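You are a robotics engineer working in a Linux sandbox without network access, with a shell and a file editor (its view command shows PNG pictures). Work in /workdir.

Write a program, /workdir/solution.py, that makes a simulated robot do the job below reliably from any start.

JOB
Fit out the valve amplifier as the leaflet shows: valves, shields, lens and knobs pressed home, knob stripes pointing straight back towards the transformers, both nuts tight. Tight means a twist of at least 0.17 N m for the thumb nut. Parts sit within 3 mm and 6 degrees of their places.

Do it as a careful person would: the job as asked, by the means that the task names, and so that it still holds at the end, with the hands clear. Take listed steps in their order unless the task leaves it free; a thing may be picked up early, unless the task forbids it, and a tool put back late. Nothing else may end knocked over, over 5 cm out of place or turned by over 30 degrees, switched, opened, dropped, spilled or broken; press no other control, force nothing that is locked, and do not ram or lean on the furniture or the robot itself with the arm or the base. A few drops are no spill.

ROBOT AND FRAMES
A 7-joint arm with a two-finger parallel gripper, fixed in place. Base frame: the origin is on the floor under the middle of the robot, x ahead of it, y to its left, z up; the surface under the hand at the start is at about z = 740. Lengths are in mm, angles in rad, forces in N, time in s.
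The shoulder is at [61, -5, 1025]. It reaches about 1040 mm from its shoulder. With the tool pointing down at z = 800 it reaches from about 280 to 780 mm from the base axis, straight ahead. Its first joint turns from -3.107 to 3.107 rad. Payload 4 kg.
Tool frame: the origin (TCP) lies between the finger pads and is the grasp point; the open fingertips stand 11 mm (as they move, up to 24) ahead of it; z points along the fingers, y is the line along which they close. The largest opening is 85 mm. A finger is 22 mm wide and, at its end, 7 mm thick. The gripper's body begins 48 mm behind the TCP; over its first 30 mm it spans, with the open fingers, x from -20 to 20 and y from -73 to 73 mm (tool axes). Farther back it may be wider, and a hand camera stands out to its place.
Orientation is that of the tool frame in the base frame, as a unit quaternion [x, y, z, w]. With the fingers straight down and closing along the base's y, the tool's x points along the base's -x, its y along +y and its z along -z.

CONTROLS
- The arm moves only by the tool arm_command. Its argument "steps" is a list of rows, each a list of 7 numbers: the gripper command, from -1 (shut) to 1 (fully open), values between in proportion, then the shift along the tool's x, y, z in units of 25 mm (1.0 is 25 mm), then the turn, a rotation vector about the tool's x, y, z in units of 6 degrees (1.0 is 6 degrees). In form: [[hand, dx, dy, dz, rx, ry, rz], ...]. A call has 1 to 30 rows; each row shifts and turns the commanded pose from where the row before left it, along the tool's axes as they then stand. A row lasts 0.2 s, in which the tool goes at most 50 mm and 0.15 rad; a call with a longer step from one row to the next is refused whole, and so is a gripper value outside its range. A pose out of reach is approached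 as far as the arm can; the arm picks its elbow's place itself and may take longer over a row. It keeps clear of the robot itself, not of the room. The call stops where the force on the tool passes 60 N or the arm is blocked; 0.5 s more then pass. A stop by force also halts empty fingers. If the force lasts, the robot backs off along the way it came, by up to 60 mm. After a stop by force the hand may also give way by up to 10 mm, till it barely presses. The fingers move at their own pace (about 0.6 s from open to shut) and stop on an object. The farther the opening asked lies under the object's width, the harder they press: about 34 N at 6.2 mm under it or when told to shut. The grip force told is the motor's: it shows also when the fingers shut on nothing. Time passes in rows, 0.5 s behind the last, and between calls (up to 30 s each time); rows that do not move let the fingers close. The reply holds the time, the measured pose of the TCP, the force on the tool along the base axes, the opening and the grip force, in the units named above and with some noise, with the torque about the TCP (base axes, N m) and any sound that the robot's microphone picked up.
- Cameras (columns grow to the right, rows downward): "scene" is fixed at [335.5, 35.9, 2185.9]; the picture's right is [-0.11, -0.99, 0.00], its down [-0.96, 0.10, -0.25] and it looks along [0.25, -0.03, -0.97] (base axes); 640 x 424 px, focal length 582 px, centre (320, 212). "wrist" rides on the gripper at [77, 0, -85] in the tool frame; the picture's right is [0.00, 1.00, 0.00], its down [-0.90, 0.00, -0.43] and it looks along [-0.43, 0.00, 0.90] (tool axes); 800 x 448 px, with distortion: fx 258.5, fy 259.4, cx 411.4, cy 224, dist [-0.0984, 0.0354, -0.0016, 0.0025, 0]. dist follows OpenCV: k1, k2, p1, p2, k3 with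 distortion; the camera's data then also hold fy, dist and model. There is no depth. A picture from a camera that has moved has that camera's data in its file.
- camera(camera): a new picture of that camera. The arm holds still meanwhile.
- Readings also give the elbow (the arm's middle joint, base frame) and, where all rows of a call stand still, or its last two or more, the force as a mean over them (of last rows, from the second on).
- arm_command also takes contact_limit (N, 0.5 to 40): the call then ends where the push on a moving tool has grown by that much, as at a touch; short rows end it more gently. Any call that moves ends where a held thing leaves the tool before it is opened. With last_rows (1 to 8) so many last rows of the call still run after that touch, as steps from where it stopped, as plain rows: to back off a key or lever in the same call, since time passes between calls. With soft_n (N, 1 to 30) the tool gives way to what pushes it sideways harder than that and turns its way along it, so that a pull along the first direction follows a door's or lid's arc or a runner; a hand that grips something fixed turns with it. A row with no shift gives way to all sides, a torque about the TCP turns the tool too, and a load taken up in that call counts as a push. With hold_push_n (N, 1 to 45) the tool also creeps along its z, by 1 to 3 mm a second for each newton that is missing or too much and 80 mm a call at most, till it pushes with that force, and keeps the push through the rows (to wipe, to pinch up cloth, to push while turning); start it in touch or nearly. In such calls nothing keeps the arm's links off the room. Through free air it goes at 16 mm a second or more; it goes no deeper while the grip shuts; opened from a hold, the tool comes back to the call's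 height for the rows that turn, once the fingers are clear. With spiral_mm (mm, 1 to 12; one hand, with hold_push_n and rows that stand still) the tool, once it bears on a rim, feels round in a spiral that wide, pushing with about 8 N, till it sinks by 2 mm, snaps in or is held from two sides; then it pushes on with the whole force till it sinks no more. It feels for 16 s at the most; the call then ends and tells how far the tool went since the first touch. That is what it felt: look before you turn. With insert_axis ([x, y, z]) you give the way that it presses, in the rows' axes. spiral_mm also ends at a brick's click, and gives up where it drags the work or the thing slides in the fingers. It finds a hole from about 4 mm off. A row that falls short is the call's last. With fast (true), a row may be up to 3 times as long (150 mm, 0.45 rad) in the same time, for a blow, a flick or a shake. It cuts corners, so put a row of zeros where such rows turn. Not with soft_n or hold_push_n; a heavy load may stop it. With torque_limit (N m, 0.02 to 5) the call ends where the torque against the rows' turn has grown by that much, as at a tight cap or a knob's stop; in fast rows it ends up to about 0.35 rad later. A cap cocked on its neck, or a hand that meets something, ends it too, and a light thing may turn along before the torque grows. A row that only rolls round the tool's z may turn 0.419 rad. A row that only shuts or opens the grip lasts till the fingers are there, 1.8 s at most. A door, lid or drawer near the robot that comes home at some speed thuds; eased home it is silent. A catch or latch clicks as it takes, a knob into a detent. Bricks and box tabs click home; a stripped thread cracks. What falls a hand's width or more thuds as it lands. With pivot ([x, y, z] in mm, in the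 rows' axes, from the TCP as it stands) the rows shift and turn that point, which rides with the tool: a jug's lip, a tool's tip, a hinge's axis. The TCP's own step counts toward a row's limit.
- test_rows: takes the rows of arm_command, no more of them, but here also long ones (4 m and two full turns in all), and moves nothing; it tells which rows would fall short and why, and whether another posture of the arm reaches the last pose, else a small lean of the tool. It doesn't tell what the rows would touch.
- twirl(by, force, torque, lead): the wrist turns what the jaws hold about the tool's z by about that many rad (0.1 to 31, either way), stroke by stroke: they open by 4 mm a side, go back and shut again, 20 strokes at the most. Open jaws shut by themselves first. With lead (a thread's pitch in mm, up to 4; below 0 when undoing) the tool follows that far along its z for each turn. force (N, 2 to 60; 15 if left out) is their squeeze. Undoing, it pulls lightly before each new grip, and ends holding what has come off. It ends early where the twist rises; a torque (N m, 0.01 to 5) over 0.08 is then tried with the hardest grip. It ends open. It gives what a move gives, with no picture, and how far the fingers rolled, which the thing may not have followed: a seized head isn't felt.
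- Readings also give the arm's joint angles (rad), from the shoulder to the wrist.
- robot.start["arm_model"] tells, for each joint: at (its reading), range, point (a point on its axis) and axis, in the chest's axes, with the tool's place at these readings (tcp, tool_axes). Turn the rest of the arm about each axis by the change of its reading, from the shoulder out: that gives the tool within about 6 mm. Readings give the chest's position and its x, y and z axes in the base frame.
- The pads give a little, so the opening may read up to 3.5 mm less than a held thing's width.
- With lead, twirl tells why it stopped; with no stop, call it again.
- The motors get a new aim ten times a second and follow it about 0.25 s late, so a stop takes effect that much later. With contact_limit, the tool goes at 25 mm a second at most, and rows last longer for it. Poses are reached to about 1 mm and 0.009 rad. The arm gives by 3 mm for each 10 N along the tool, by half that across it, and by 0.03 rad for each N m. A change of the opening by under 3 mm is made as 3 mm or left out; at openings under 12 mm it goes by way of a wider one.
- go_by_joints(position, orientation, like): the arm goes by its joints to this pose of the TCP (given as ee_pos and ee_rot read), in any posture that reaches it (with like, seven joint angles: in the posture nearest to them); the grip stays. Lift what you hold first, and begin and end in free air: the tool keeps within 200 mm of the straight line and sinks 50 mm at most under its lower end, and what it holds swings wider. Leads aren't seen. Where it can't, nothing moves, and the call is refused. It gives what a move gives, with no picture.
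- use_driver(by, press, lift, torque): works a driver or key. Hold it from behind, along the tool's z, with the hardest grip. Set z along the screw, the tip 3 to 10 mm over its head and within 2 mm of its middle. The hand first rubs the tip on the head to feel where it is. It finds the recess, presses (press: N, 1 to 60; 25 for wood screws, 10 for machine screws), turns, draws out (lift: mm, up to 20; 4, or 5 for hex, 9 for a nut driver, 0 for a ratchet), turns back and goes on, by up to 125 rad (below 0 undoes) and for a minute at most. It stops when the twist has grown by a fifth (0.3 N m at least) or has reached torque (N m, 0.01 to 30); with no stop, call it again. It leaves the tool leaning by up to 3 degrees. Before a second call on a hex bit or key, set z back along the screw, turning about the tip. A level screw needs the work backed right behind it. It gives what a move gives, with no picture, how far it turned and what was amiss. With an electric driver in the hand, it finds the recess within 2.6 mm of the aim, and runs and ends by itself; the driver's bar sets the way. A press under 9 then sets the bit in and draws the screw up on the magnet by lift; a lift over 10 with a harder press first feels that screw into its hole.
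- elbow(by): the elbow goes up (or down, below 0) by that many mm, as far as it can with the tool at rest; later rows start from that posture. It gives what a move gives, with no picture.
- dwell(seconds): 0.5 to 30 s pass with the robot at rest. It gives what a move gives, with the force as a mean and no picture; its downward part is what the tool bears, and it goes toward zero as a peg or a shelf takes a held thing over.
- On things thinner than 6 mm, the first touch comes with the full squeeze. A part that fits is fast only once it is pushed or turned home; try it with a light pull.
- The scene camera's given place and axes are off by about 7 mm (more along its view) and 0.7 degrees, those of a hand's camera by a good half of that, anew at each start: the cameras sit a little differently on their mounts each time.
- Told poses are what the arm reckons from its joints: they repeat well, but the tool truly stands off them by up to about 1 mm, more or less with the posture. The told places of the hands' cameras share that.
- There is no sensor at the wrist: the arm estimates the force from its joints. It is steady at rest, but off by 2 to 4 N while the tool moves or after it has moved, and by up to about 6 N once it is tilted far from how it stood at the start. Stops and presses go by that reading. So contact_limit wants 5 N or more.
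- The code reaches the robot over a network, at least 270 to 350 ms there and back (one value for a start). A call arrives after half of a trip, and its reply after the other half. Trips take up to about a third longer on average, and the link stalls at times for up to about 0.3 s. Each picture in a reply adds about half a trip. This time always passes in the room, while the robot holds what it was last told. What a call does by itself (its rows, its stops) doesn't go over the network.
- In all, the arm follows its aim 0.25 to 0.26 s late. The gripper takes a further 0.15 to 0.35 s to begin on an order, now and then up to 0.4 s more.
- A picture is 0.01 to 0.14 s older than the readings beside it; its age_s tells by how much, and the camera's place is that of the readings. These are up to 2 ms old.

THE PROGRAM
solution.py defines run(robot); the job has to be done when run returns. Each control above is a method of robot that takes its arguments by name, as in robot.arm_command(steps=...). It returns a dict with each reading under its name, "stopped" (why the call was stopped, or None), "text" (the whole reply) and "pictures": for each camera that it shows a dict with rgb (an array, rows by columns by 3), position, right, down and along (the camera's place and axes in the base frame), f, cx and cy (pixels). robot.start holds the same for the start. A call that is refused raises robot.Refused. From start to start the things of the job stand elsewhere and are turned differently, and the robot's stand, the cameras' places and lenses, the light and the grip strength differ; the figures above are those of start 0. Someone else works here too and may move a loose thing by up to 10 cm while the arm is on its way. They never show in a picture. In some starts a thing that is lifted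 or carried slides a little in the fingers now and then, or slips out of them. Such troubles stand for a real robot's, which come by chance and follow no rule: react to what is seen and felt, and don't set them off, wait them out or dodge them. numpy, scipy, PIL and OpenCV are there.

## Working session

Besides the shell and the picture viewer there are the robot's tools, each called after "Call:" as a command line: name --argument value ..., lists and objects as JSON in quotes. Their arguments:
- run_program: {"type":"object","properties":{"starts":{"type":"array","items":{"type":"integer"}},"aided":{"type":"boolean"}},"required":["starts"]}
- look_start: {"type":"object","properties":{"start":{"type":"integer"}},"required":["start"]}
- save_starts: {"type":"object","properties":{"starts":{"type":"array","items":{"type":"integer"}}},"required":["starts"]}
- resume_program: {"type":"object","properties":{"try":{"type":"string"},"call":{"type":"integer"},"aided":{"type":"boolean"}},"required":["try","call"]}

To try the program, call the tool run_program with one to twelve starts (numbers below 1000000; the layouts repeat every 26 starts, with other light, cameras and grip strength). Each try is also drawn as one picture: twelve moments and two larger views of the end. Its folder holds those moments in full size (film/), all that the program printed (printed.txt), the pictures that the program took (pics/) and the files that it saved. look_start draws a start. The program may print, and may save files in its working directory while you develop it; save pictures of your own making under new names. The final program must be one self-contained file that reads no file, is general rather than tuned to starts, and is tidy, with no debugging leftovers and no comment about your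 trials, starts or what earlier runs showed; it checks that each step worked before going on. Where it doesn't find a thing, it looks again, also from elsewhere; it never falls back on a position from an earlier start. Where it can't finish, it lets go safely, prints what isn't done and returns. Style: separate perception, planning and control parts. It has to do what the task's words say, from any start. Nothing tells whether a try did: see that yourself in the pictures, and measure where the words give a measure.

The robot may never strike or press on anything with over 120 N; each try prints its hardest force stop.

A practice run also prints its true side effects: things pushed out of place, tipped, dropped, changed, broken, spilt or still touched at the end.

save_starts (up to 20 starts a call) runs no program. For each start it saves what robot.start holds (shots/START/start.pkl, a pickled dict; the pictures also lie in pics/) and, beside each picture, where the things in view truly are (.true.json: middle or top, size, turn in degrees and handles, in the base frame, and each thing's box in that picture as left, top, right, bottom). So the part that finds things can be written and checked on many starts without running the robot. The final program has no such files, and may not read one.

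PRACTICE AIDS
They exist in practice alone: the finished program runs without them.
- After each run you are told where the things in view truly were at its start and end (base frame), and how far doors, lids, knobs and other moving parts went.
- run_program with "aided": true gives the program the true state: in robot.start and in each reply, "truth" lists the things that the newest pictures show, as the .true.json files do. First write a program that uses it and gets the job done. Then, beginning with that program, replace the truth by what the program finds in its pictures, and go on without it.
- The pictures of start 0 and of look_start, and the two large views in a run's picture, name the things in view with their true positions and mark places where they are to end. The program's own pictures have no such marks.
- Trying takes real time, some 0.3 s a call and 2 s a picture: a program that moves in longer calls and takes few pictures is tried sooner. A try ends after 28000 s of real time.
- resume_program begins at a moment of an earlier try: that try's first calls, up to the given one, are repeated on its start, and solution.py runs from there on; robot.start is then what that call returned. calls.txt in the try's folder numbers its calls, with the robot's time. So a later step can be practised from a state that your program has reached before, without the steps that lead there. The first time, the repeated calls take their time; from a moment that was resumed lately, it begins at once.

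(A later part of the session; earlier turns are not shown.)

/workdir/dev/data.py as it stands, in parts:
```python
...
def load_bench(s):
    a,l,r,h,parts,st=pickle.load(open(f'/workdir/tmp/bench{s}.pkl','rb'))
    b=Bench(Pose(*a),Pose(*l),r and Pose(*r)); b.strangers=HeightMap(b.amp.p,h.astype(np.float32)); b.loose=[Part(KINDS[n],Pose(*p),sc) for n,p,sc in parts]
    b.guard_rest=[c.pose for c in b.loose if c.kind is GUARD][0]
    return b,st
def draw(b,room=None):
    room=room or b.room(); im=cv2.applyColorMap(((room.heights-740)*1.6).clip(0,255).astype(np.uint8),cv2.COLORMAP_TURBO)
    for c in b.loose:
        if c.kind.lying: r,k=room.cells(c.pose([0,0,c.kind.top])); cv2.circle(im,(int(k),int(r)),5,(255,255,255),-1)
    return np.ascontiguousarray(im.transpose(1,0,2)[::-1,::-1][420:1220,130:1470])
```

```bash
cd /workdir && cat src/c2_plan.py; cat dev/build.sh dev/wrap.py dev/data.py dev/rec2.py dev/x1.py; cat tmp/p1.py tmp/u2.py
```

```text
# ---- Room for the hand ----

TRAVEL_Z = 1000.0       # the TCP's height on the way between things
EASY_REACH = 712.0      # from the shoulder to the wrist, with some bend left in the elbow
LIFT = 30.0             # a hold is entered and left in a straight line over at least this far


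@functools.cache
def hand_points(opening):
    """Points on the fingertips, and on the rest of the hand."""
    pieces = finger_pieces(opening)
    return (both_sides(np.vstack([loft_points(piece, 3.7) for piece in pieces[:2]])).astype(np.float32),
            np.vstack([both_sides(loft_points(piece, 10)) for piece in pieces[2:]]
                      + [loft_points(piece, 13) for piece in HAND_PIECES + WRIST_PIECES]).astype(np.float32))


def stays_over(room, poses, points, margin, gap):
    """For each pose, whether these points stay a gap over all that is within a margin."""
    R, p = (np.array(values, np.float32) for values in zip(*((pose.R, pose.p) for pose in poses)))
    points = points @ R.transpose(0, 2, 1) + p[:, None]
    return np.all(points[..., 2] >= room.at(points, margin) + gap, axis=1)


def hand_is_clear(room, poses, opening, roomy=False):
    tips, rest = hand_points(round(opening))
    return (stays_over(room, poses, tips, 5 if roomy else 2, 1.4)
            & stays_over(room, poses, rest, 14 if roomy else 8, 9 if roomy else 4))


def way_out(tool):
    """The steepest way up along which the pads slide off what they held."""
    return unit(Z - tool.R[2, 1] * tool.R[:, 1])


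def between(a, b, share):
    rotation = Rotation.from_matrix(b.R @ a.R.T).as_rotvec()
    return a.turned(rotation * share, a.p).shifted((b.p - a.p) * share)


# ---- Ways to hold a part ----


@dataclass(eq=False)
class Hold:
    """Where the tool takes hold of a part or lets it go."""

    tool: Pose
    width: float
    opening: float
    cost: float
    posture: np.ndarray = None
    way: list = None        # the poses that lead from it up to the travelling height


def closing_lines(part):
    """Directions in which the fingers may close on a part, each with the width between the pads."""
    spine = part.pose.R[:, 0] if part.kind is GUARD else part.pose.axis
    level = unit(np.cross(Z, spine)) if abs(spine[2]) < 0.99 else part.pose.R[:, 1]
    lines = [(line, part.kind.width) for line in turn(spine, degrees_range(84, 7)) @ level if abs(line[2]) < 0.6]
    if part.kind in (SMALL, SHIELD) and abs(spine[2]) < 0.2:
        lines.append((spine, part.kind.top - part.kind.foot))
    return lines


def grip_options(part):
    """Holds that have a part well between the pads, whatever may stand in their way, the best first."""
    kind, holds = part.kind, []
    spine = part.pose.R[:, 0] if kind is GUARD else part.pose.axis
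    stretch = np.arange(kind.hold[0], kind.hold[1] + 0.1)
    for line, width in closing_lines(part):
        endwise = abs(line @ spine) > 0.9
        down = unit(line * line[2] - Z)
        pad = both_sides(loft_points(finger_pieces(width + 8)[0]))
        pad[:, 2] += fingertip(width) - fingertip(width + 8)
        for side, pitch in itertools.product((1, -1), degrees_range(67.5, 7.5)):
            ahead = math.cos(pitch) * down + math.sin(pitch) * np.cross(line, down)
            R = np.column_stack([np.cross(side * line, ahead), side * line, ahead])
            anchors, depths = (v.ravel() for v in np.meshgrid([0] if endwise else kind.anchors, (4.5, 8, 13, 19)))
            shallow = part.pose.p + np.outer(anchors, spine) - fingertip(width) * ahead
            depths = np.minimum(depths, (shallow[:, 2] + (pad @ R[2]).min() - TABLE_Z - 2.0) / -ahead[2])
            p = shallow + np.outer(depths, ahead)
            x, _, z = np.moveaxis((part.pose.p + np.outer(stretch, spine) - p[:, None]) @ R, -1, 0)
            inside = np.minimum(PAD_WIDTH / 2 - np.abs(x), PAD_LENGTH / 2 - np.abs(z - fingertip(width) + PAD_LENGTH / 2))
            touching = inside > 0
            length, firm = np.minimum(touching.sum(axis=1), 22 if endwise else 99), inside.max(axis=1)
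            lever = np.abs(touching @ stretch) / np.maximum(touching.sum(axis=1), 1)
            costs = (25 / np.maximum(length, 1) + 5 / np.maximum(firm, 0.1) + lever / (0.8 * np.ptp(stretch) + 10)
                     + 12 * line[2] ** 2 + 0.5 * pitch ** 2 + 3 * endwise
                     + 0.8 * angle_between(R @ CAMERA_ON_HAND.axis, -Z) ** 2)
            best = [i for i in np.argsort(costs) if length[i] >= 7 and firm[i] >= 2.5]
            for i in {(anchors[i], round(depths[i])): i for i in best}.values():
                holds.append(Hold(Pose(R, p[i]), width, width + 14, costs[i]))
    return sorted(holds, key=lambda hold: hold.cost)


def suits_fitting(part, hold):
    """The added cost of a hold for pressing a part home, or inf if the fingers would be in the way."""
    tool = part.pose.inverse() @ hold.tool
    slant = angle_between(tool.axis, -Z)
    lowest = tool(both_sides(loft_points(finger_pieces(hold.width)[0])))[:, 2].min()
    if slant > (0.7 if part.kind is NUT else 1.25) or lowest < part.kind.sunk + 1.5:
        return math.inf
    return 1.2 * slant ** 2


class Planner:
    """Chooses holds and ways for the hand."""

    def __init__(self, kin):
        self.kin = kin

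    def pulled_in(self, pose):
        """A pose moved towards the robot as far as is needed for easy reach."""
        wrist = pose.p - self.kin.hand * pose.axis - self.kin.shoulder
        excess = np.linalg.norm(wrist[:2]) - math.sqrt(EASY_REACH ** 2 - wrist[2] ** 2)
        return pose.shifted(-unit(wrist * [1, 1, 0]) * max(excess, 0))

    def strain(self, tool, rise):
        """A cost for working near the end of the reach, or inf if the tool cannot even rise so far."""
        stretch = self.kin.stretch(tool.p + np.outer([0, rise], way_out(tool)), tool.axis)
        if stretch.max() > self.kin.reach - 1 or stretch.min() < 300:
            return math.inf
        return max(stretch.max() - 700, 0) / 25

    def forearm_is_clear(self, room, postures):
        joints = self.kin.forward(postures)[2]
        points = joints[:, 5, None] + np.linspace(0, 1, 8)[:, None] * (joints[:, 3] - joints[:, 5])[:, None]
        return bool(np.all(points[..., 2] - 55 > room.at(points, 40)))

    def usable(self, holds, room, rise, near):
        """Those of the holds that the arm reaches and that have room, with their openings, postures and full costs."""
        holds = [(hold, self.strain(hold.tool, rise)) for hold in holds]
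        holds = [replace(hold, cost=hold.cost + strain) for hold, strain in holds if strain < math.inf]
        for width, group in itertools.groupby(holds, key=lambda hold: hold.width):
            group = list(group)
            group = list(itertools.compress(group, hand_is_clear(room, [hold.tool for hold in group], width)))
            for spare, roomy, cost in ((14, True, 0), (10, False, 0.6), (6, False, 1.5)):
                if not group:
                    break
                clear = np.all([hand_is_clear(room, [hold.tool.shifted(way_out(hold.tool) * back) for hold in group],
                                              width + spare, roomy) for back in (0, 12)], axis=0)
                for hold in itertools.compress(group, clear):
                    posture, effort = self.kin.posture(hold.tool, near)
                    if posture is not None:
                        yield replace(hold, opening=width + spare, posture=posture, cost=hold.cost + cost + effort)
                group = list(itertools.compress(group, ~clear))

    def add_way(self, hold, room, rise, load):
        """Finds the way from a hold up to the travelling height; load is the held part in the tool frame."""
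        low = hold.tool.shifted(way_out(hold.tool) * rise)
        highest = [up for up in np.arange(0, TRAVEL_Z - low.p[2], 10)
                   if up == 0 or self.kin.stretch(low.p + up * Z, low.axis) < EASY_REACH + 10][-1]
        knee = low.shifted(highest * Z)
        top = self.pulled_in(knee.shifted(max(TRAVEL_Z - knee.p[2], 0) * Z))
        poses = [between(a, b, share) for a, b in ((low, knee), (knee, top)) for share in np.linspace(0, 1, 12)]
        hold.way = [low, knee, top]
        return (self.kin.posture(top)[0] is not None and self.forearm_is_clear(room, hold.posture)
                and hand_is_clear(room, poses, hold.opening).all()
                and stays_over(room, poses[13:], load.pose(surface(load.kind, 4.0)[0]), 2, 1).all())

    def grips(self, part, room, near, extra=lambda hold: 0.0):
        """Usable holds of a part, roughly from the best on; extra adds to their costs."""
        options = [replace(hold, cost=hold.cost + extra(hold)) for hold in grip_options(part)
                   if self.strain(hold.tool, LIFT) < math.inf and palm_is_clear(part, hold)]
        options = sorted((hold for hold in options if hold.cost < math.inf), key=lambda hold: hold.cost)
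        for first in range(0, len(options), 150):
            batch = sorted(options[first:first + 150], key=lambda hold: hold.width)
            yield from sorted(self.usable(batch, room, LIFT, near), key=lambda hold: hold.cost)

    def releases(self, load, width, targets, room, rise, near):
        """Usable holds that have a load at one of the target poses, the best first."""
        holds = [Hold(target @ load.pose.inverse(), width, width, 0.0) for target in targets]
        return sorted(self.usable(holds, room, rise, near), key=lambda hold: hold.cost)

    def pair(self, part, grips, targets, room, goal_room, rise, tries=40):
        """The cheapest grip and release that take a part to one of the poses that targets gives for its load."""
        pairs = []
        for count, grip in enumerate(grips):
            best = min((cost for cost, *_ in pairs), default=math.inf)
            if count > 12 * tries or len(pairs) > 3 * tries or (count > 10 and grip.cost > best):
                break
            load = Part(part.kind, grip.tool.inverse() @ part.pose)
            for release in self.releases(load, grip.width, targets(load), goal_room, rise, grip.posture)[:3]:
                pairs.append((grip.cost + release.cost, grip, release, load))
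        for _, grip, release, load in sorted(pairs, key=lambda pair: pair[0]):
            if self.add_way(grip, room, LIFT, load) and self.add_way(release, goal_room, rise, load):
                return grip, release
        return None

    def fitting(self, bench, part, place, near):
        """A grip and a release that take a part straight to its place, or None."""
        room = bench.room(without=[part, bench.fitted.get((SMALL, place))])
        grips = self.grips(part, room, near, lambda hold: suits_fitting(part, hold))
        seats = [bench.seat(part.kind, place, yaw) for yaw in part.kind.yaws]
        return self.pair(part, grips, lambda load: seats, room, room, part.kind.rise)

    def free_spots(self, bench, room, count):
        """Spots in easy reach with the most bare table round them."""
        points = room.grid(TABLE_Z, 10.0)
        bare = (room.at(points, 8) < TABLE_Z + 1) & bench.on_table(points, 10)
        space = cv2.distanceTransform(bare.astype(np.uint8), cv2.DIST_L2, 5) * 10
        distance = np.linalg.norm((points - self.kin.shoulder)[..., :2], axis=-1)
        merit = np.minimum(space, 110) - 0.3 * np.abs(distance - 480) - 0.02 * np.linalg.norm(points - bench.amp.p, axis=-1)
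        for _ in range(count):
            spot = points.reshape(-1, 3)[merit.argmax()]
            merit[np.linalg.norm(points - spot, axis=-1) < 120] = -np.inf
            yield spot

    def fetching(self, bench, part, near):
        """A grip and a release that lay a part down where it is easy to take, or None."""
        room = bench.room(without=[part])
        spots = list(self.free_spots(bench, room, 2))

        def targets(load):
            ahead = load.pose.R[2]
            spin = Pose(turn(Z, -bearing(ahead) if part.kind.lying else 0), np.zeros(3))
            inward = [bearing(self.kin.shoulder - spot) for spot in spots]
            return [resting_pose(part.kind, *spot[:2], yaw + offset).shifted(Z) @ spin
                    for spot, yaw in zip(spots, inward)
                    for offset in (degrees_range(90, 30) if part.kind.lying else degrees_range(165, 30))]

        return self.pair(part, self.grips(part, room, near), targets, room, room, LIFT, tries=10)

    def route(self, start, goal, room, opening, load=None, splits=2):
        """Postures to swing through from one posture to another, or None."""
        postures = np.linspace(start, goal, 17)
        p, R, _, _ = self.kin.forward(postures)
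        poses = [Pose(*pose) for pose in zip(R, p)][1:-1]
        strays = np.linalg.norm(p - np.linspace(p[0], p[-1], len(p)), axis=1).max()
        if (strays < 150 and p[:, 2].min() > min(p[0, 2], p[-1, 2]) - 35 and np.hypot(*p[:, :2].T).min() > 250
                and all(stays_over(room, poses, points, 14, 12).all() for points in hand_points(round(opening)))
                and (not load or stays_over(room, poses, load.pose(surface(load.kind, 4.0)[0]), 14, 12).all())
                and self.forearm_is_clear(room, postures[1:-1])):
            return [goal]
        middle = (p[0] + p[-1]) / 2
        outward = unit(middle * [1, 1, 0])
        for radius, height in ((max(np.linalg.norm(middle[:2]) - 60, 450), middle[2] + 50), (470, 1120)) if splits else ():
            via, _ = self.kin.posture(self.pulled_in(Pose(R[8], outward * radius + height * Z)), postures[8], 5.0)
            if via is not None:
                legs = [self.route(a, b, room, opening, load, splits - 1) for a, b in ((start, via), (via, goal))]
                if all(legs):
                    return legs[0] + legs[1]
        return None


def palm_is_clear(part, hold):
    x, _, z = (hold.tool.inverse() @ part.pose)(surface(part.kind, 6.0)[0]).T
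    return not np.any((np.abs(x) < 34) & (z < -42))
#!/bin/bash
# build.sh OUT [extra files]
cd /workdir; out=$1; shift; cat src/a*.py src/b*.py src/c*.py src/d*.py $(ls src/e*.py 2>/dev/null) "$@" > $out


# ---- development wrapper: logs every call so that a try can be replayed ----
import pickle as _pickle, time as _time


class _Logged:
    def __init__(self, robot):
        self._robot, self.Refused, self.start = robot, robot.Refused, robot.start
        self._file = open("log.pkl", "wb")
        self._n = 0
        self._save("start", {}, robot.start)

    def _save(self, name, args, reply):
        if isinstance(reply, dict) and reply.get("pictures"):
            reply = dict(reply, pictures={c: dict(p, rgb=None) for c, p in reply["pictures"].items()})
        _pickle.dump((self._n, name, args, reply), self._file)
        self._file.flush()

    def __getattr__(self, name):
        def call(**args):
            self._n += 1
            try:
                reply = getattr(self._robot, name)(**args)
            except self.Refused as refusal:
                self._save(name, args, str(refusal))
                raise
            self._save(name, args, reply)
            return reply
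        return call


_plain_run = run


def run(robot):
    _plain_run(_Logged(robot))
import sys,pickle,os; sys.path.insert(0,'/workdir')
from dev.logs import *; from dev.mont import *; from lib import *
import lib
np.set_printoptions(suppress=True,precision=2,linewidth=200)
NAMES={'output valve':OUTPUT,'rectifier valve':RECTIFIER,'small valve':SMALL,'valve shield':SHIELD,'valve guard':GUARD,'thumb nut':NUT,'amplifier knob':KNOB,'lamp lens':LENS}
KINDS={k.name:k for k in LEAFLET_ORDER}
def folder(s): return f'/workdir/runs/{"014" if s<12 else "016" if s<19 else "017"}_start{s}'
def scene(s):
    P,T,st=shots(folder(s)); f=f'/workdir/tmp/cal{s}.pkl'
    if not os.path.exists(f):
        V=[View(p_,g,np.zeros(6)) for p_,g in P]; amp,corr=calibrate(V,find_amplifier(V[0])); pickle.dump((amp.R,amp.p,corr),open(f,'wb'))
    R,p,corr=pickle.load(open(f,'rb'))
    V=[View(p_,g,corr) for p_,g in P]; parts=[]
    for t in T:
        if t['name'] in NAMES:
            k=NAMES[t['name']]; y=t['yaw']+{OUTPUT:-90,RECTIFIER:-90,SMALL:-90,KNOB:90}.get(k,0)
            parts.append((k,resting_pose(k,*t['centre'][:2],math.radians(y)),t))
    return V,Pose(R,p),parts,T,st
def save_bench(s,b,st):
    P=lambda p:None if p is None else (p.R,p.p)
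    pickle.dump((P(b.amp),P(b.leaflet),P(b.rack),b.strangers.heights.astype(np.int16),[(c.kind.name,P(c.pose),c.score) for c in b.loose],{k:v for k,v in st.items() if k!='pictures'}),open(f'/workdir/tmp/bench{s}.pkl','wb'))
def load_bench(s):
    a,l,r,h,parts,st=pickle.load(open(f'/workdir/tmp/bench{s}.pkl','rb'))
    b=Bench(Pose(*a),Pose(*l),r and Pose(*r)); b.strangers=HeightMap(b.amp.p,h.astype(np.float32)); b.loose=[Part(KINDS[n],Pose(*p),sc) for n,p,sc in parts]
    b.guard_rest=[c.pose for c in b.loose if c.kind is GUARD][0]
    return b,st
def draw(b,room=None):
    room=room or b.room(); im=cv2.applyColorMap(((room.heights-740)*1.6).clip(0,255).astype(np.uint8),cv2.COLORMAP_TURBO)
    for c in b.loose:
        if c.kind.lying: r,k=room.cells(c.pose([0,0,c.kind.top])); cv2.circle(im,(int(k),int(r)),5,(255,255,255),-1)
    return np.ascontiguousarray(im.transpose(1,0,2)[::-1,::-1][420:1220,130:1470])
def view_pose(eye,look,up):
    R=axes_from(look,np.cross(look,up)); return Pose(R,eye)@CAMERA_ON_HAND.inverse()
def run(robot):
    arm=Arm(robot); kin=Kinematics(robot.start)
    def go(pose):
        q,c=kin.posture(pose,arm.joints)
        if q is None: print('no posture',pose.p.round()); return
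        ok=arm.swing(pose,q)
        if not ok or np.abs(arm.joints-q).max()>0.3: print('swing',ok,q.round(2),arm.joints.round(2))
        return robot.camera(camera='wrist')
    h=heading(math.radians(-15))
    r=go(view_pose(h*460+Z*1230,h*0.22-Z,h))
    amp=find_amplifier(View(r['pictures']['wrist'],85,np.zeros(6)))
    c=amp.p; b=bearing(c); far=min(720,np.linalg.norm(c[:2])+130)
    for d,pitch,dist in ((-100,25,270),(-50,10,260),(50,-10,260),(120,20,260)):
        up=heading(b+math.radians(d)); look=unit(-Z+heading(b)*math.tan(math.radians(abs(pitch))))
        pose=view_pose(c-heading(b)*20-up*50-look*dist,look,up); pose.p[2]=max(pose.p[2],950); go(pose)
    for rad,tilt,bs in ((430,-0.05,(-36,0,36)),(570,0,(45,15,-15,-45)),(far,0.2,(-42,-21,0,21,42))):
        for d in bs:
            h=heading(b+math.radians(d)); go(view_pose(h*rad+Z*1080,h*tilt-Z,h))

np.set_printoptions(suppress=True,linewidth=200,precision=1)
class X1:
    def __init__(s,robot): s.r=robot; s.a=Arm(robot); s.k=Kinematics(robot.start); s.pl=Planner(s.k)
    def over(s,pose):
        a=s.a; a.line(s.pl.pulled_in(a.pose.shifted(Z*max(980-a.pose.p[2],0))))
        top=s.pl.pulled_in(pose.shifted(Z*(980-pose.p[2]))); q,_=s.k.posture(pose,a.joints); q2,_=s.k.posture(top,q,5.)
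        if not a.swing(top,q2): print('swing failed'); a.line(top)
        a.line(s.pl.pulled_in(pose.shifted(Z*50)))
    def truth(s,name,near,cam='wrist'):
        T=[t for t in s.r.camera(camera=cam)['truth'] if name in t['name']]
        if not T: return None
        t=min(T,key=lambda t:np.linalg.norm(np.array(t['centre'][:2])-near[:2])); return t['centre'],t['yaw'],t['tilt']
    def brief(s,tag):
        r=s.a.reply; ex=[l[:90] for l in r['text'].split('\n') if l.startswith(('heard','stopped','the tool'))]
        print(' ',tag,s.a.pose.p,'F',r['wrist_force'],'gap',r['finger_gap'],ex)
def tilted(az,t,roll=0):
    """tool pointing down and along heading az by t; camera on the upper side; then rolled"""
    z=-Z*math.cos(t)+heading(az)*math.sin(t); return axes_from(z,heading(az)*math.cos(t)+Z*math.sin(t))@turn(Z,roll)
def low_at(R,point,opening=0):
    """tool pose whose lowest fingertip edge is at the point"""
    P=both_sides(loft_points(finger_pieces(opening)[0]))@R.T; low=P[P[:,2]<P[:,2].min()+.5].mean(0); return Pose(R,np.array(point)-low)
import sys,time; sys.path.insert(0,'.')
from dev.data import *
def desc(part,g,r):
    t=part.pose.inverse()@g.tool
    c=g.cost+r.cost; return (f'{c:.0f}' if c>5.5 else '.')
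def dry(s,verbose=False):
    b,st=load_bench(s); kin=Kinematics(st); pl=Planner(kin); q=np.array(st['joint angles']); out=[]; t0=time.time(); nr=0
    for kind in LEAFLET_ORDER:
        o=[]
        for place in sorted(kind.places,key=lambda p:-np.linalg.norm(b.amp([*p,0])-kin.shoulder)):
            tag=''
            for attempt in range(3):
                cands=sorted([p for p in b.loose if p.kind is kind],key=lambda p:np.linalg.norm(p.pose.p-kin.shoulder))
                done=False
                for part in cands:
                    pr=pl.fitting(b,part,place,q)
                    if pr: done=True; break
                    pr=pl.fetching(b,part,q)
                    if pr: break
                if not pr: tag+='NONE'+str(cands[0].pose.p.round()[:2]); b.loose.remove(cands[0]); b.fitted[kind,place]=Part(kind,b.seat(kind,place)); break
                g,r=pr; load=Part(kind,g.tool.inverse()@part.pose); room=b.room(without=[part])
                q1=kin.posture(g.way[-1],g.posture,5.)[0]; q2=kin.posture(r.way[-1],r.posture,5.)[0]
                R1=pl.route(q,q1,room,85); R2=pl.route(q1,q2,room,g.width,load); q=q2
                tag+=('' if done else 'f')+desc(part,g,r)+''.join('!' if R is None else '' for R in (R1,R2))
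                if verbose:
                    t=part.pose.inverse()@g.tool
                    print(kind.name,place,done,part.pose.p.round(),'slant',round(math.degrees(angle_between(t.axis,-Z))),'roll',round(math.degrees(math.asin(g.tool.R[2,1]))),'load',load.pose.p.round(1),'open',g.opening-g.width,r.opening-r.width,'rel z',r.tool.axis.round(2),'camz',g.tool.R[2,0].round(2),desc(part,g,r),g.posture.round(1),r.posture.round(1))
                part.pose=r.tool@load.pose
                if done: b.loose.remove(part); b.fitted[kind,place]=part; break
                tag+='>'
            o.append(tag)
        out.append(kind.name[:2]+' '+' '.join(o))
    print(s,f'{time.time()-t0:.0f}s',' | '.join(out),flush=True)
if __name__=='__main__':
    for s in sys.argv[1:]: dry(int(s.strip('v')),'v' in s)
import sys,time; sys.path.insert(0,'.')
from dev.data import *
out={}
for s in map(int,sys.argv[1:]):
    V,amp,parts,T,st=scene(s); t0=time.time()
    b=Bench(amp,find_leaflet(V,amp),find_rack(V,amp.p))
    b.loose=find_parts(V,b,[k for k in LEAFLET_ORDER for _ in k.places],amp.p,640)
    b.strangers=map_strangers(V,b)
    line=f'{s} n={len(b.loose)} {time.time()-t0:.0f}s:'
    for c in b.loose:
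        m=[(np.linalg.norm(np.array(t['centre'])-c.pose.p),t) for kk,p,t in parts if kk is c.kind]
        d,t=min(m,key=lambda x:x[0]) if m else (99,None)
        odd=c.kind.lying and abs(c.pose.p[2]-740-c.kind.lying[0])>.01
        if (d>2.5 and not(c.kind is NUT and d>20)) or c.score<.6 or odd: line+=f' {c.kind.name[:5]} {c.score:.2f} d{d:.1f}'+(f' tilt{math.degrees(angle_between(c.pose.axis,Z)):.0f}/{t["tilt"]}' if odd else '')+';'
    print(line)
    save_bench(s,b,st)
```

View /workdir/start0/pics/000_scene.png

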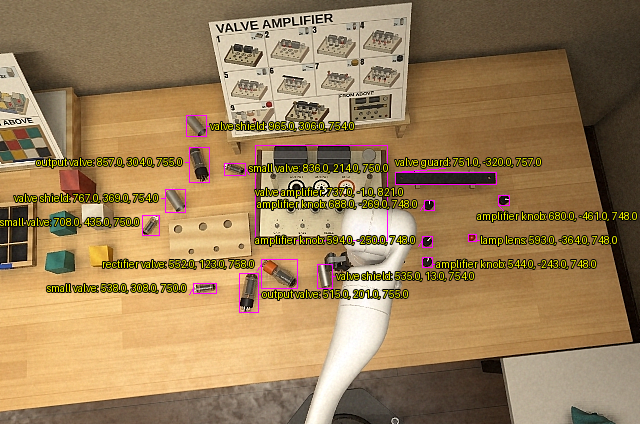

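```bash
cd /workdir && cat tmp/p2.py; cat dev/logs.py dev/mont.py; cat dev/e11.py; cat tmp/r1.py
```

```text
import sys,time; sys.path.insert(0,'.')
from dev.data import *
C=[(0,835,214),(0,963,306),(1,853,192),(4,692,190),(9,882,248),(11,570,-654),(12,835,-379),(13,749,-35),(15,788,84),(15,794,-573),(16,695,-688),(16,567,-700),(18,856,119),(21,973,241),(22,848,391),(23,794,224),(23,639,232),(24,497,59),(24,607,-61),(24,753,-45),(24,481,-699),(25,682,151),(25,678,210)]
ims=[]
for s,x,y in C:
    b,st=load_bench(s); kin=Kinematics(st); pl=Planner(kin); room=b.room()
    part=min(b.loose,key=lambda p:np.linalg.norm(p.pose.p[:2]-[x,y]))
    im=cv2.applyColorMap((np.sqrt((room.heights-740)/200)*255).clip(0,255).astype(np.uint8),cv2.COLORMAP_TURBO)
    r,c=room.cells(part.pose.p); r2,c2=room.cells(part.pose([0,0,part.kind.top])); cv2.circle(im,(int(c2),int(r2)),3,(255,255,255),-1)
    r2,c2=room.cells(part.pose.p+unit((kin.shoulder-part.pose.p)*[1,1,0])*140); cv2.line(im,(int(c),int(r)),(int(c2),int(r2)),(200,200,200))
    im=np.ascontiguousarray(im[r-140:r+140,c-140:c+140].transpose(1,0,2)[::-1,::-1])
    O=grip_options(part); n1=[h for h in O if pl.strain(h.tool,LIFT)<9]; G=list(pl.grips(part,b.room(without=[part]),None))
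    cv2.putText(im,f'{s} {part.kind.name[:9]} D{np.linalg.norm((part.pose.p-kin.shoulder)[:2]):.0f} {len(O)}/{len(n1)}/{len(G)}',(2,14),0,.5,(255,255,255)); ims.append(im)
mont(ims,6)
import pickle, cv2, numpy as np, glob, json
def load(d,pics=True):
    out=[]; f=open(f'{d}/log.pkl','rb')
    while True:
        try: out.append(pickle.load(f))
        except (EOFError,pickle.UnpicklingError): break
    if pics:
        files={c:sorted(glob.glob(f'{d}/pics/*_{c}.png'),key=lambda f:int(f.split('/')[-1].split('_')[0])) for c in('wrist','scene')}
        for n,name,args,r in out:
            if isinstance(r,dict) and r.get('pictures'):
                for c,p in r['pictures'].items():
                    p['file']=files[c].pop(0); p['rgb']=cv2.imread(p['file'])[:,:,::-1].copy()
    return out
def shots(d):
    """wrist pictures with the gap at the time, and the merged truth"""
    L=load(d); out=[]; T=[]; gap=85
    for n,name,a,r in L:
        if not isinstance(r,dict): continue
        gap=r.get('finger_gap',gap)
        if r.get('pictures') and n: out.append((r['pictures']['wrist'],gap))
        for t in r.get('truth') or []:
            if not any(u['name']==t['name'] and np.abs(np.subtract(u['centre'],t['centre'])).max()<3 for u in T): T.append(t)
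    return out,T,L[0][3]
import sys, cv2, numpy as np
def mont(files,cols,out='tmp/a.png',scale=1,flip=False,crop=None):
    ims=[]
    for f in files:
        im=cv2.imread(f) if isinstance(f,str) else f
        if flip: im=im[::-1,::-1]
        if crop: im=im[crop[1]:crop[3],crop[0]:crop[2]]
        im=cv2.resize(np.ascontiguousarray(im),None,fx=scale,fy=scale,interpolation=cv2.INTER_CUBIC if scale>1 else cv2.INTER_AREA)
        if isinstance(f,str): cv2.putText(im,f.split('/')[-1][:-4],(3,14),0,.5,(0,255,255),1)
        ims.append(im)
    h=max(i.shape[0] for i in ims); w=max(i.shape[1] for i in ims)
    ims=[cv2.copyMakeBorder(i,0,h-i.shape[0],0,w-i.shape[1],0) for i in ims]
    while len(ims)%cols: ims.append(ims[0]*0)
    cv2.imwrite(out,np.vstack([np.hstack(ims[i:i+cols]) for i in range(0,len(ims),cols)]))
def run(robot):
    x=X1(robot); a=x.a; D=math.radians
    def drag(tag,name,c,R,point,u,L,press):
        c=np.array(c,float); T=low_at(R,point); x.over(T); a.set_opening(0); a.line(T.shifted(Z*12)); print(tag,'before',x.truth(name,c),'u',u*L)
        a.line(T.shifted(-Z*(6 if press else 0)),step=2,contact_limit=5); x.brief('down')
        n=int(L/4)
        if press: a.run_rows([a.row(a.pose.R.T@u*4)]*n,hold_push_n=press,insert_axis=list(a.pose.R.T@-Z))
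        else: a.line(a.pose.shifted(u*L),step=4,contact_limit=12)
        x.brief('drag'); a.line(a.pose.shifted(Z*40)); t=x.truth(name,c+u*L/2); robot.dwell(seconds=3); print('  after',t,x.truth(name,c+u*L/2)); return np.array(t[0])
    h=heading(D(-157))
    c=drag('a along','output',[416,80,755],tilted(0,0),[416,80,770.5]+h*0,-h,48,5)
    n=np.cross(Z,h); n*=np.sign(n[0])
    drag('b across','output',c,tilted(bearing(n),0),np.r_[c[:2],770.5]-n*9,n,36,5)
    h=heading(D(-214)); n=np.cross(Z,h); n*=-np.sign(n[0])
    drag('c sidepush','small',[650,335,750],tilted(bearing(n)+math.pi,0),np.array([650,335,743])-n*26,n,50,0)
    h=heading(D(-239)); h*=np.sign(h[1])
    drag('d top tilted along','shield',[629,446,754],tilted(bearing(h)-.6,D(50)),np.array([629,446,768]),-h,48,5)
    h=heading(D(77)); n=np.cross(Z,h); n*=np.sign(n[0])
    drag('e hook','output',[675,230,755],tilted(bearing(n),D(45)),np.array([675,230,750])+n*24,-n,60,0)
    drag('h guard','guard',[764,-344,757],tilted(D(-25),D(40)),np.array([764,-344,760]),heading(D(172)),16,5)
    def grip(tag,name,c,R,op,low):
        c=np.array(c,float); T=low_at(R,np.r_[c[:2],low],op).shifted(-Z*(fingertip(op)-fingertip(30))*R[2,2]*-1); x.over(T); a.set_opening(op); print(tag,'before',x.truth(name,c))
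        a.line(T,step=4,contact_limit=6); x.brief('down'); a.set_opening(0); x.brief('shut'); print('  ',x.truth(name,c)); a.line(a.pose.shifted(Z*30)); print('   lifted',x.truth(name,c)); a.line(a.pose.shifted(-Z*29.5)); a.set_opening(op); a.line(a.pose.shifted(Z*40)); print('   after',x.truth(name,c))
    grip('f endwise','small',[356,292,750],tilted(D(-11),0),72,742.5)
    grip('g skew','shield',[740,416,754],tilted(D(12+40),D(40)),76,742.5)
import sys,time; sys.path.insert(0,'.')
from dev.data import *
import itertools
def box(x0,x1,y0,y1,z0,z1):
    C=np.array(list(itertools.product((x0,x1),(y0,y1),(z0,z1))),float)
    return [(C[i],C[j]) for i in range(8) for j in range(i) if np.sum(C[i]!=C[j])==1]
W,F,B,T,TH,WI=[float(v) for v in sys.argv[2:8]]
E=box(-W,W,F,B,-TH,0)+box(-W,-W+WI,F,B,-110,-TH)+box(W-WI,W,F,B,-110,-TH)
E+=[(np.array(a,float),np.array(b,float)) for a,b in [((-210,0,0),(210,0,0)),((-210,0,0),(-210,193,265)),((210,0,0),(210,193,265))]]
s=int(sys.argv[1]); V,amp,parts,TT,st=scene(s); b,_=load_bench(s); L=b.leaflet; ims=[]
print(L.p,math.degrees(bearing(L.R[:,0])),[(t['centre'],t['yaw'],t['size']) for t in TT if 'leaflet' in t['name']])
for i,side in ((16,-1),(15,-1),(14,-1),(14,1),(13,1),(12,1)):
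    v=V[i]; u=v.lens.project(L([side*215,30,-40])); k=3
    im=cv2.resize(cv2.getRectSubPix(v.rgb,(200,200),tuple(map(float,u)))[:,:,::-1],None,fx=k,fy=k,interpolation=cv2.INTER_CUBIC).clip(0,255).astype(np.uint8).copy()
    for a,c in E:
        q=(v.lens.project(L(np.linspace(a,c,30)))-u+100)*k-.5
        for p in q[np.abs(q).max(1)<2000]: cv2.circle(im,(int(p[0]),int(p[1])),1,(0,255,0),-1)
    ims.append(im)
mont(ims,3)
```

```bash
cd /workdir && cat > tmp/v1.py <<'EOF'
import sys; sys.path.insert(0,'.')
from dev.data import *
ims=[]
for s in map(int,sys.argv[1:]):
    b,st=load_bench(s); im=draw(b)
    im=cv2.resize(im,None,fx=.5,fy=.5,interpolation=cv2.INTER_AREA); cv2.putText(im,str(s),(10,30),0,1,(255,255,255),2); ims.append(im)
while len(ims)%3: ims.append(ims[0]*0)
cv2.imwrite('tmp/a.png',np.vstack([np.hstack(ims[i:i+3]) for i in range(0,len(ims),3)]))
EOF
dev/build.sh lib.py && python tmp/v1.py 0 1 4 9 12 13 15 16 18 21 22 23
```

```text
(no output)
```

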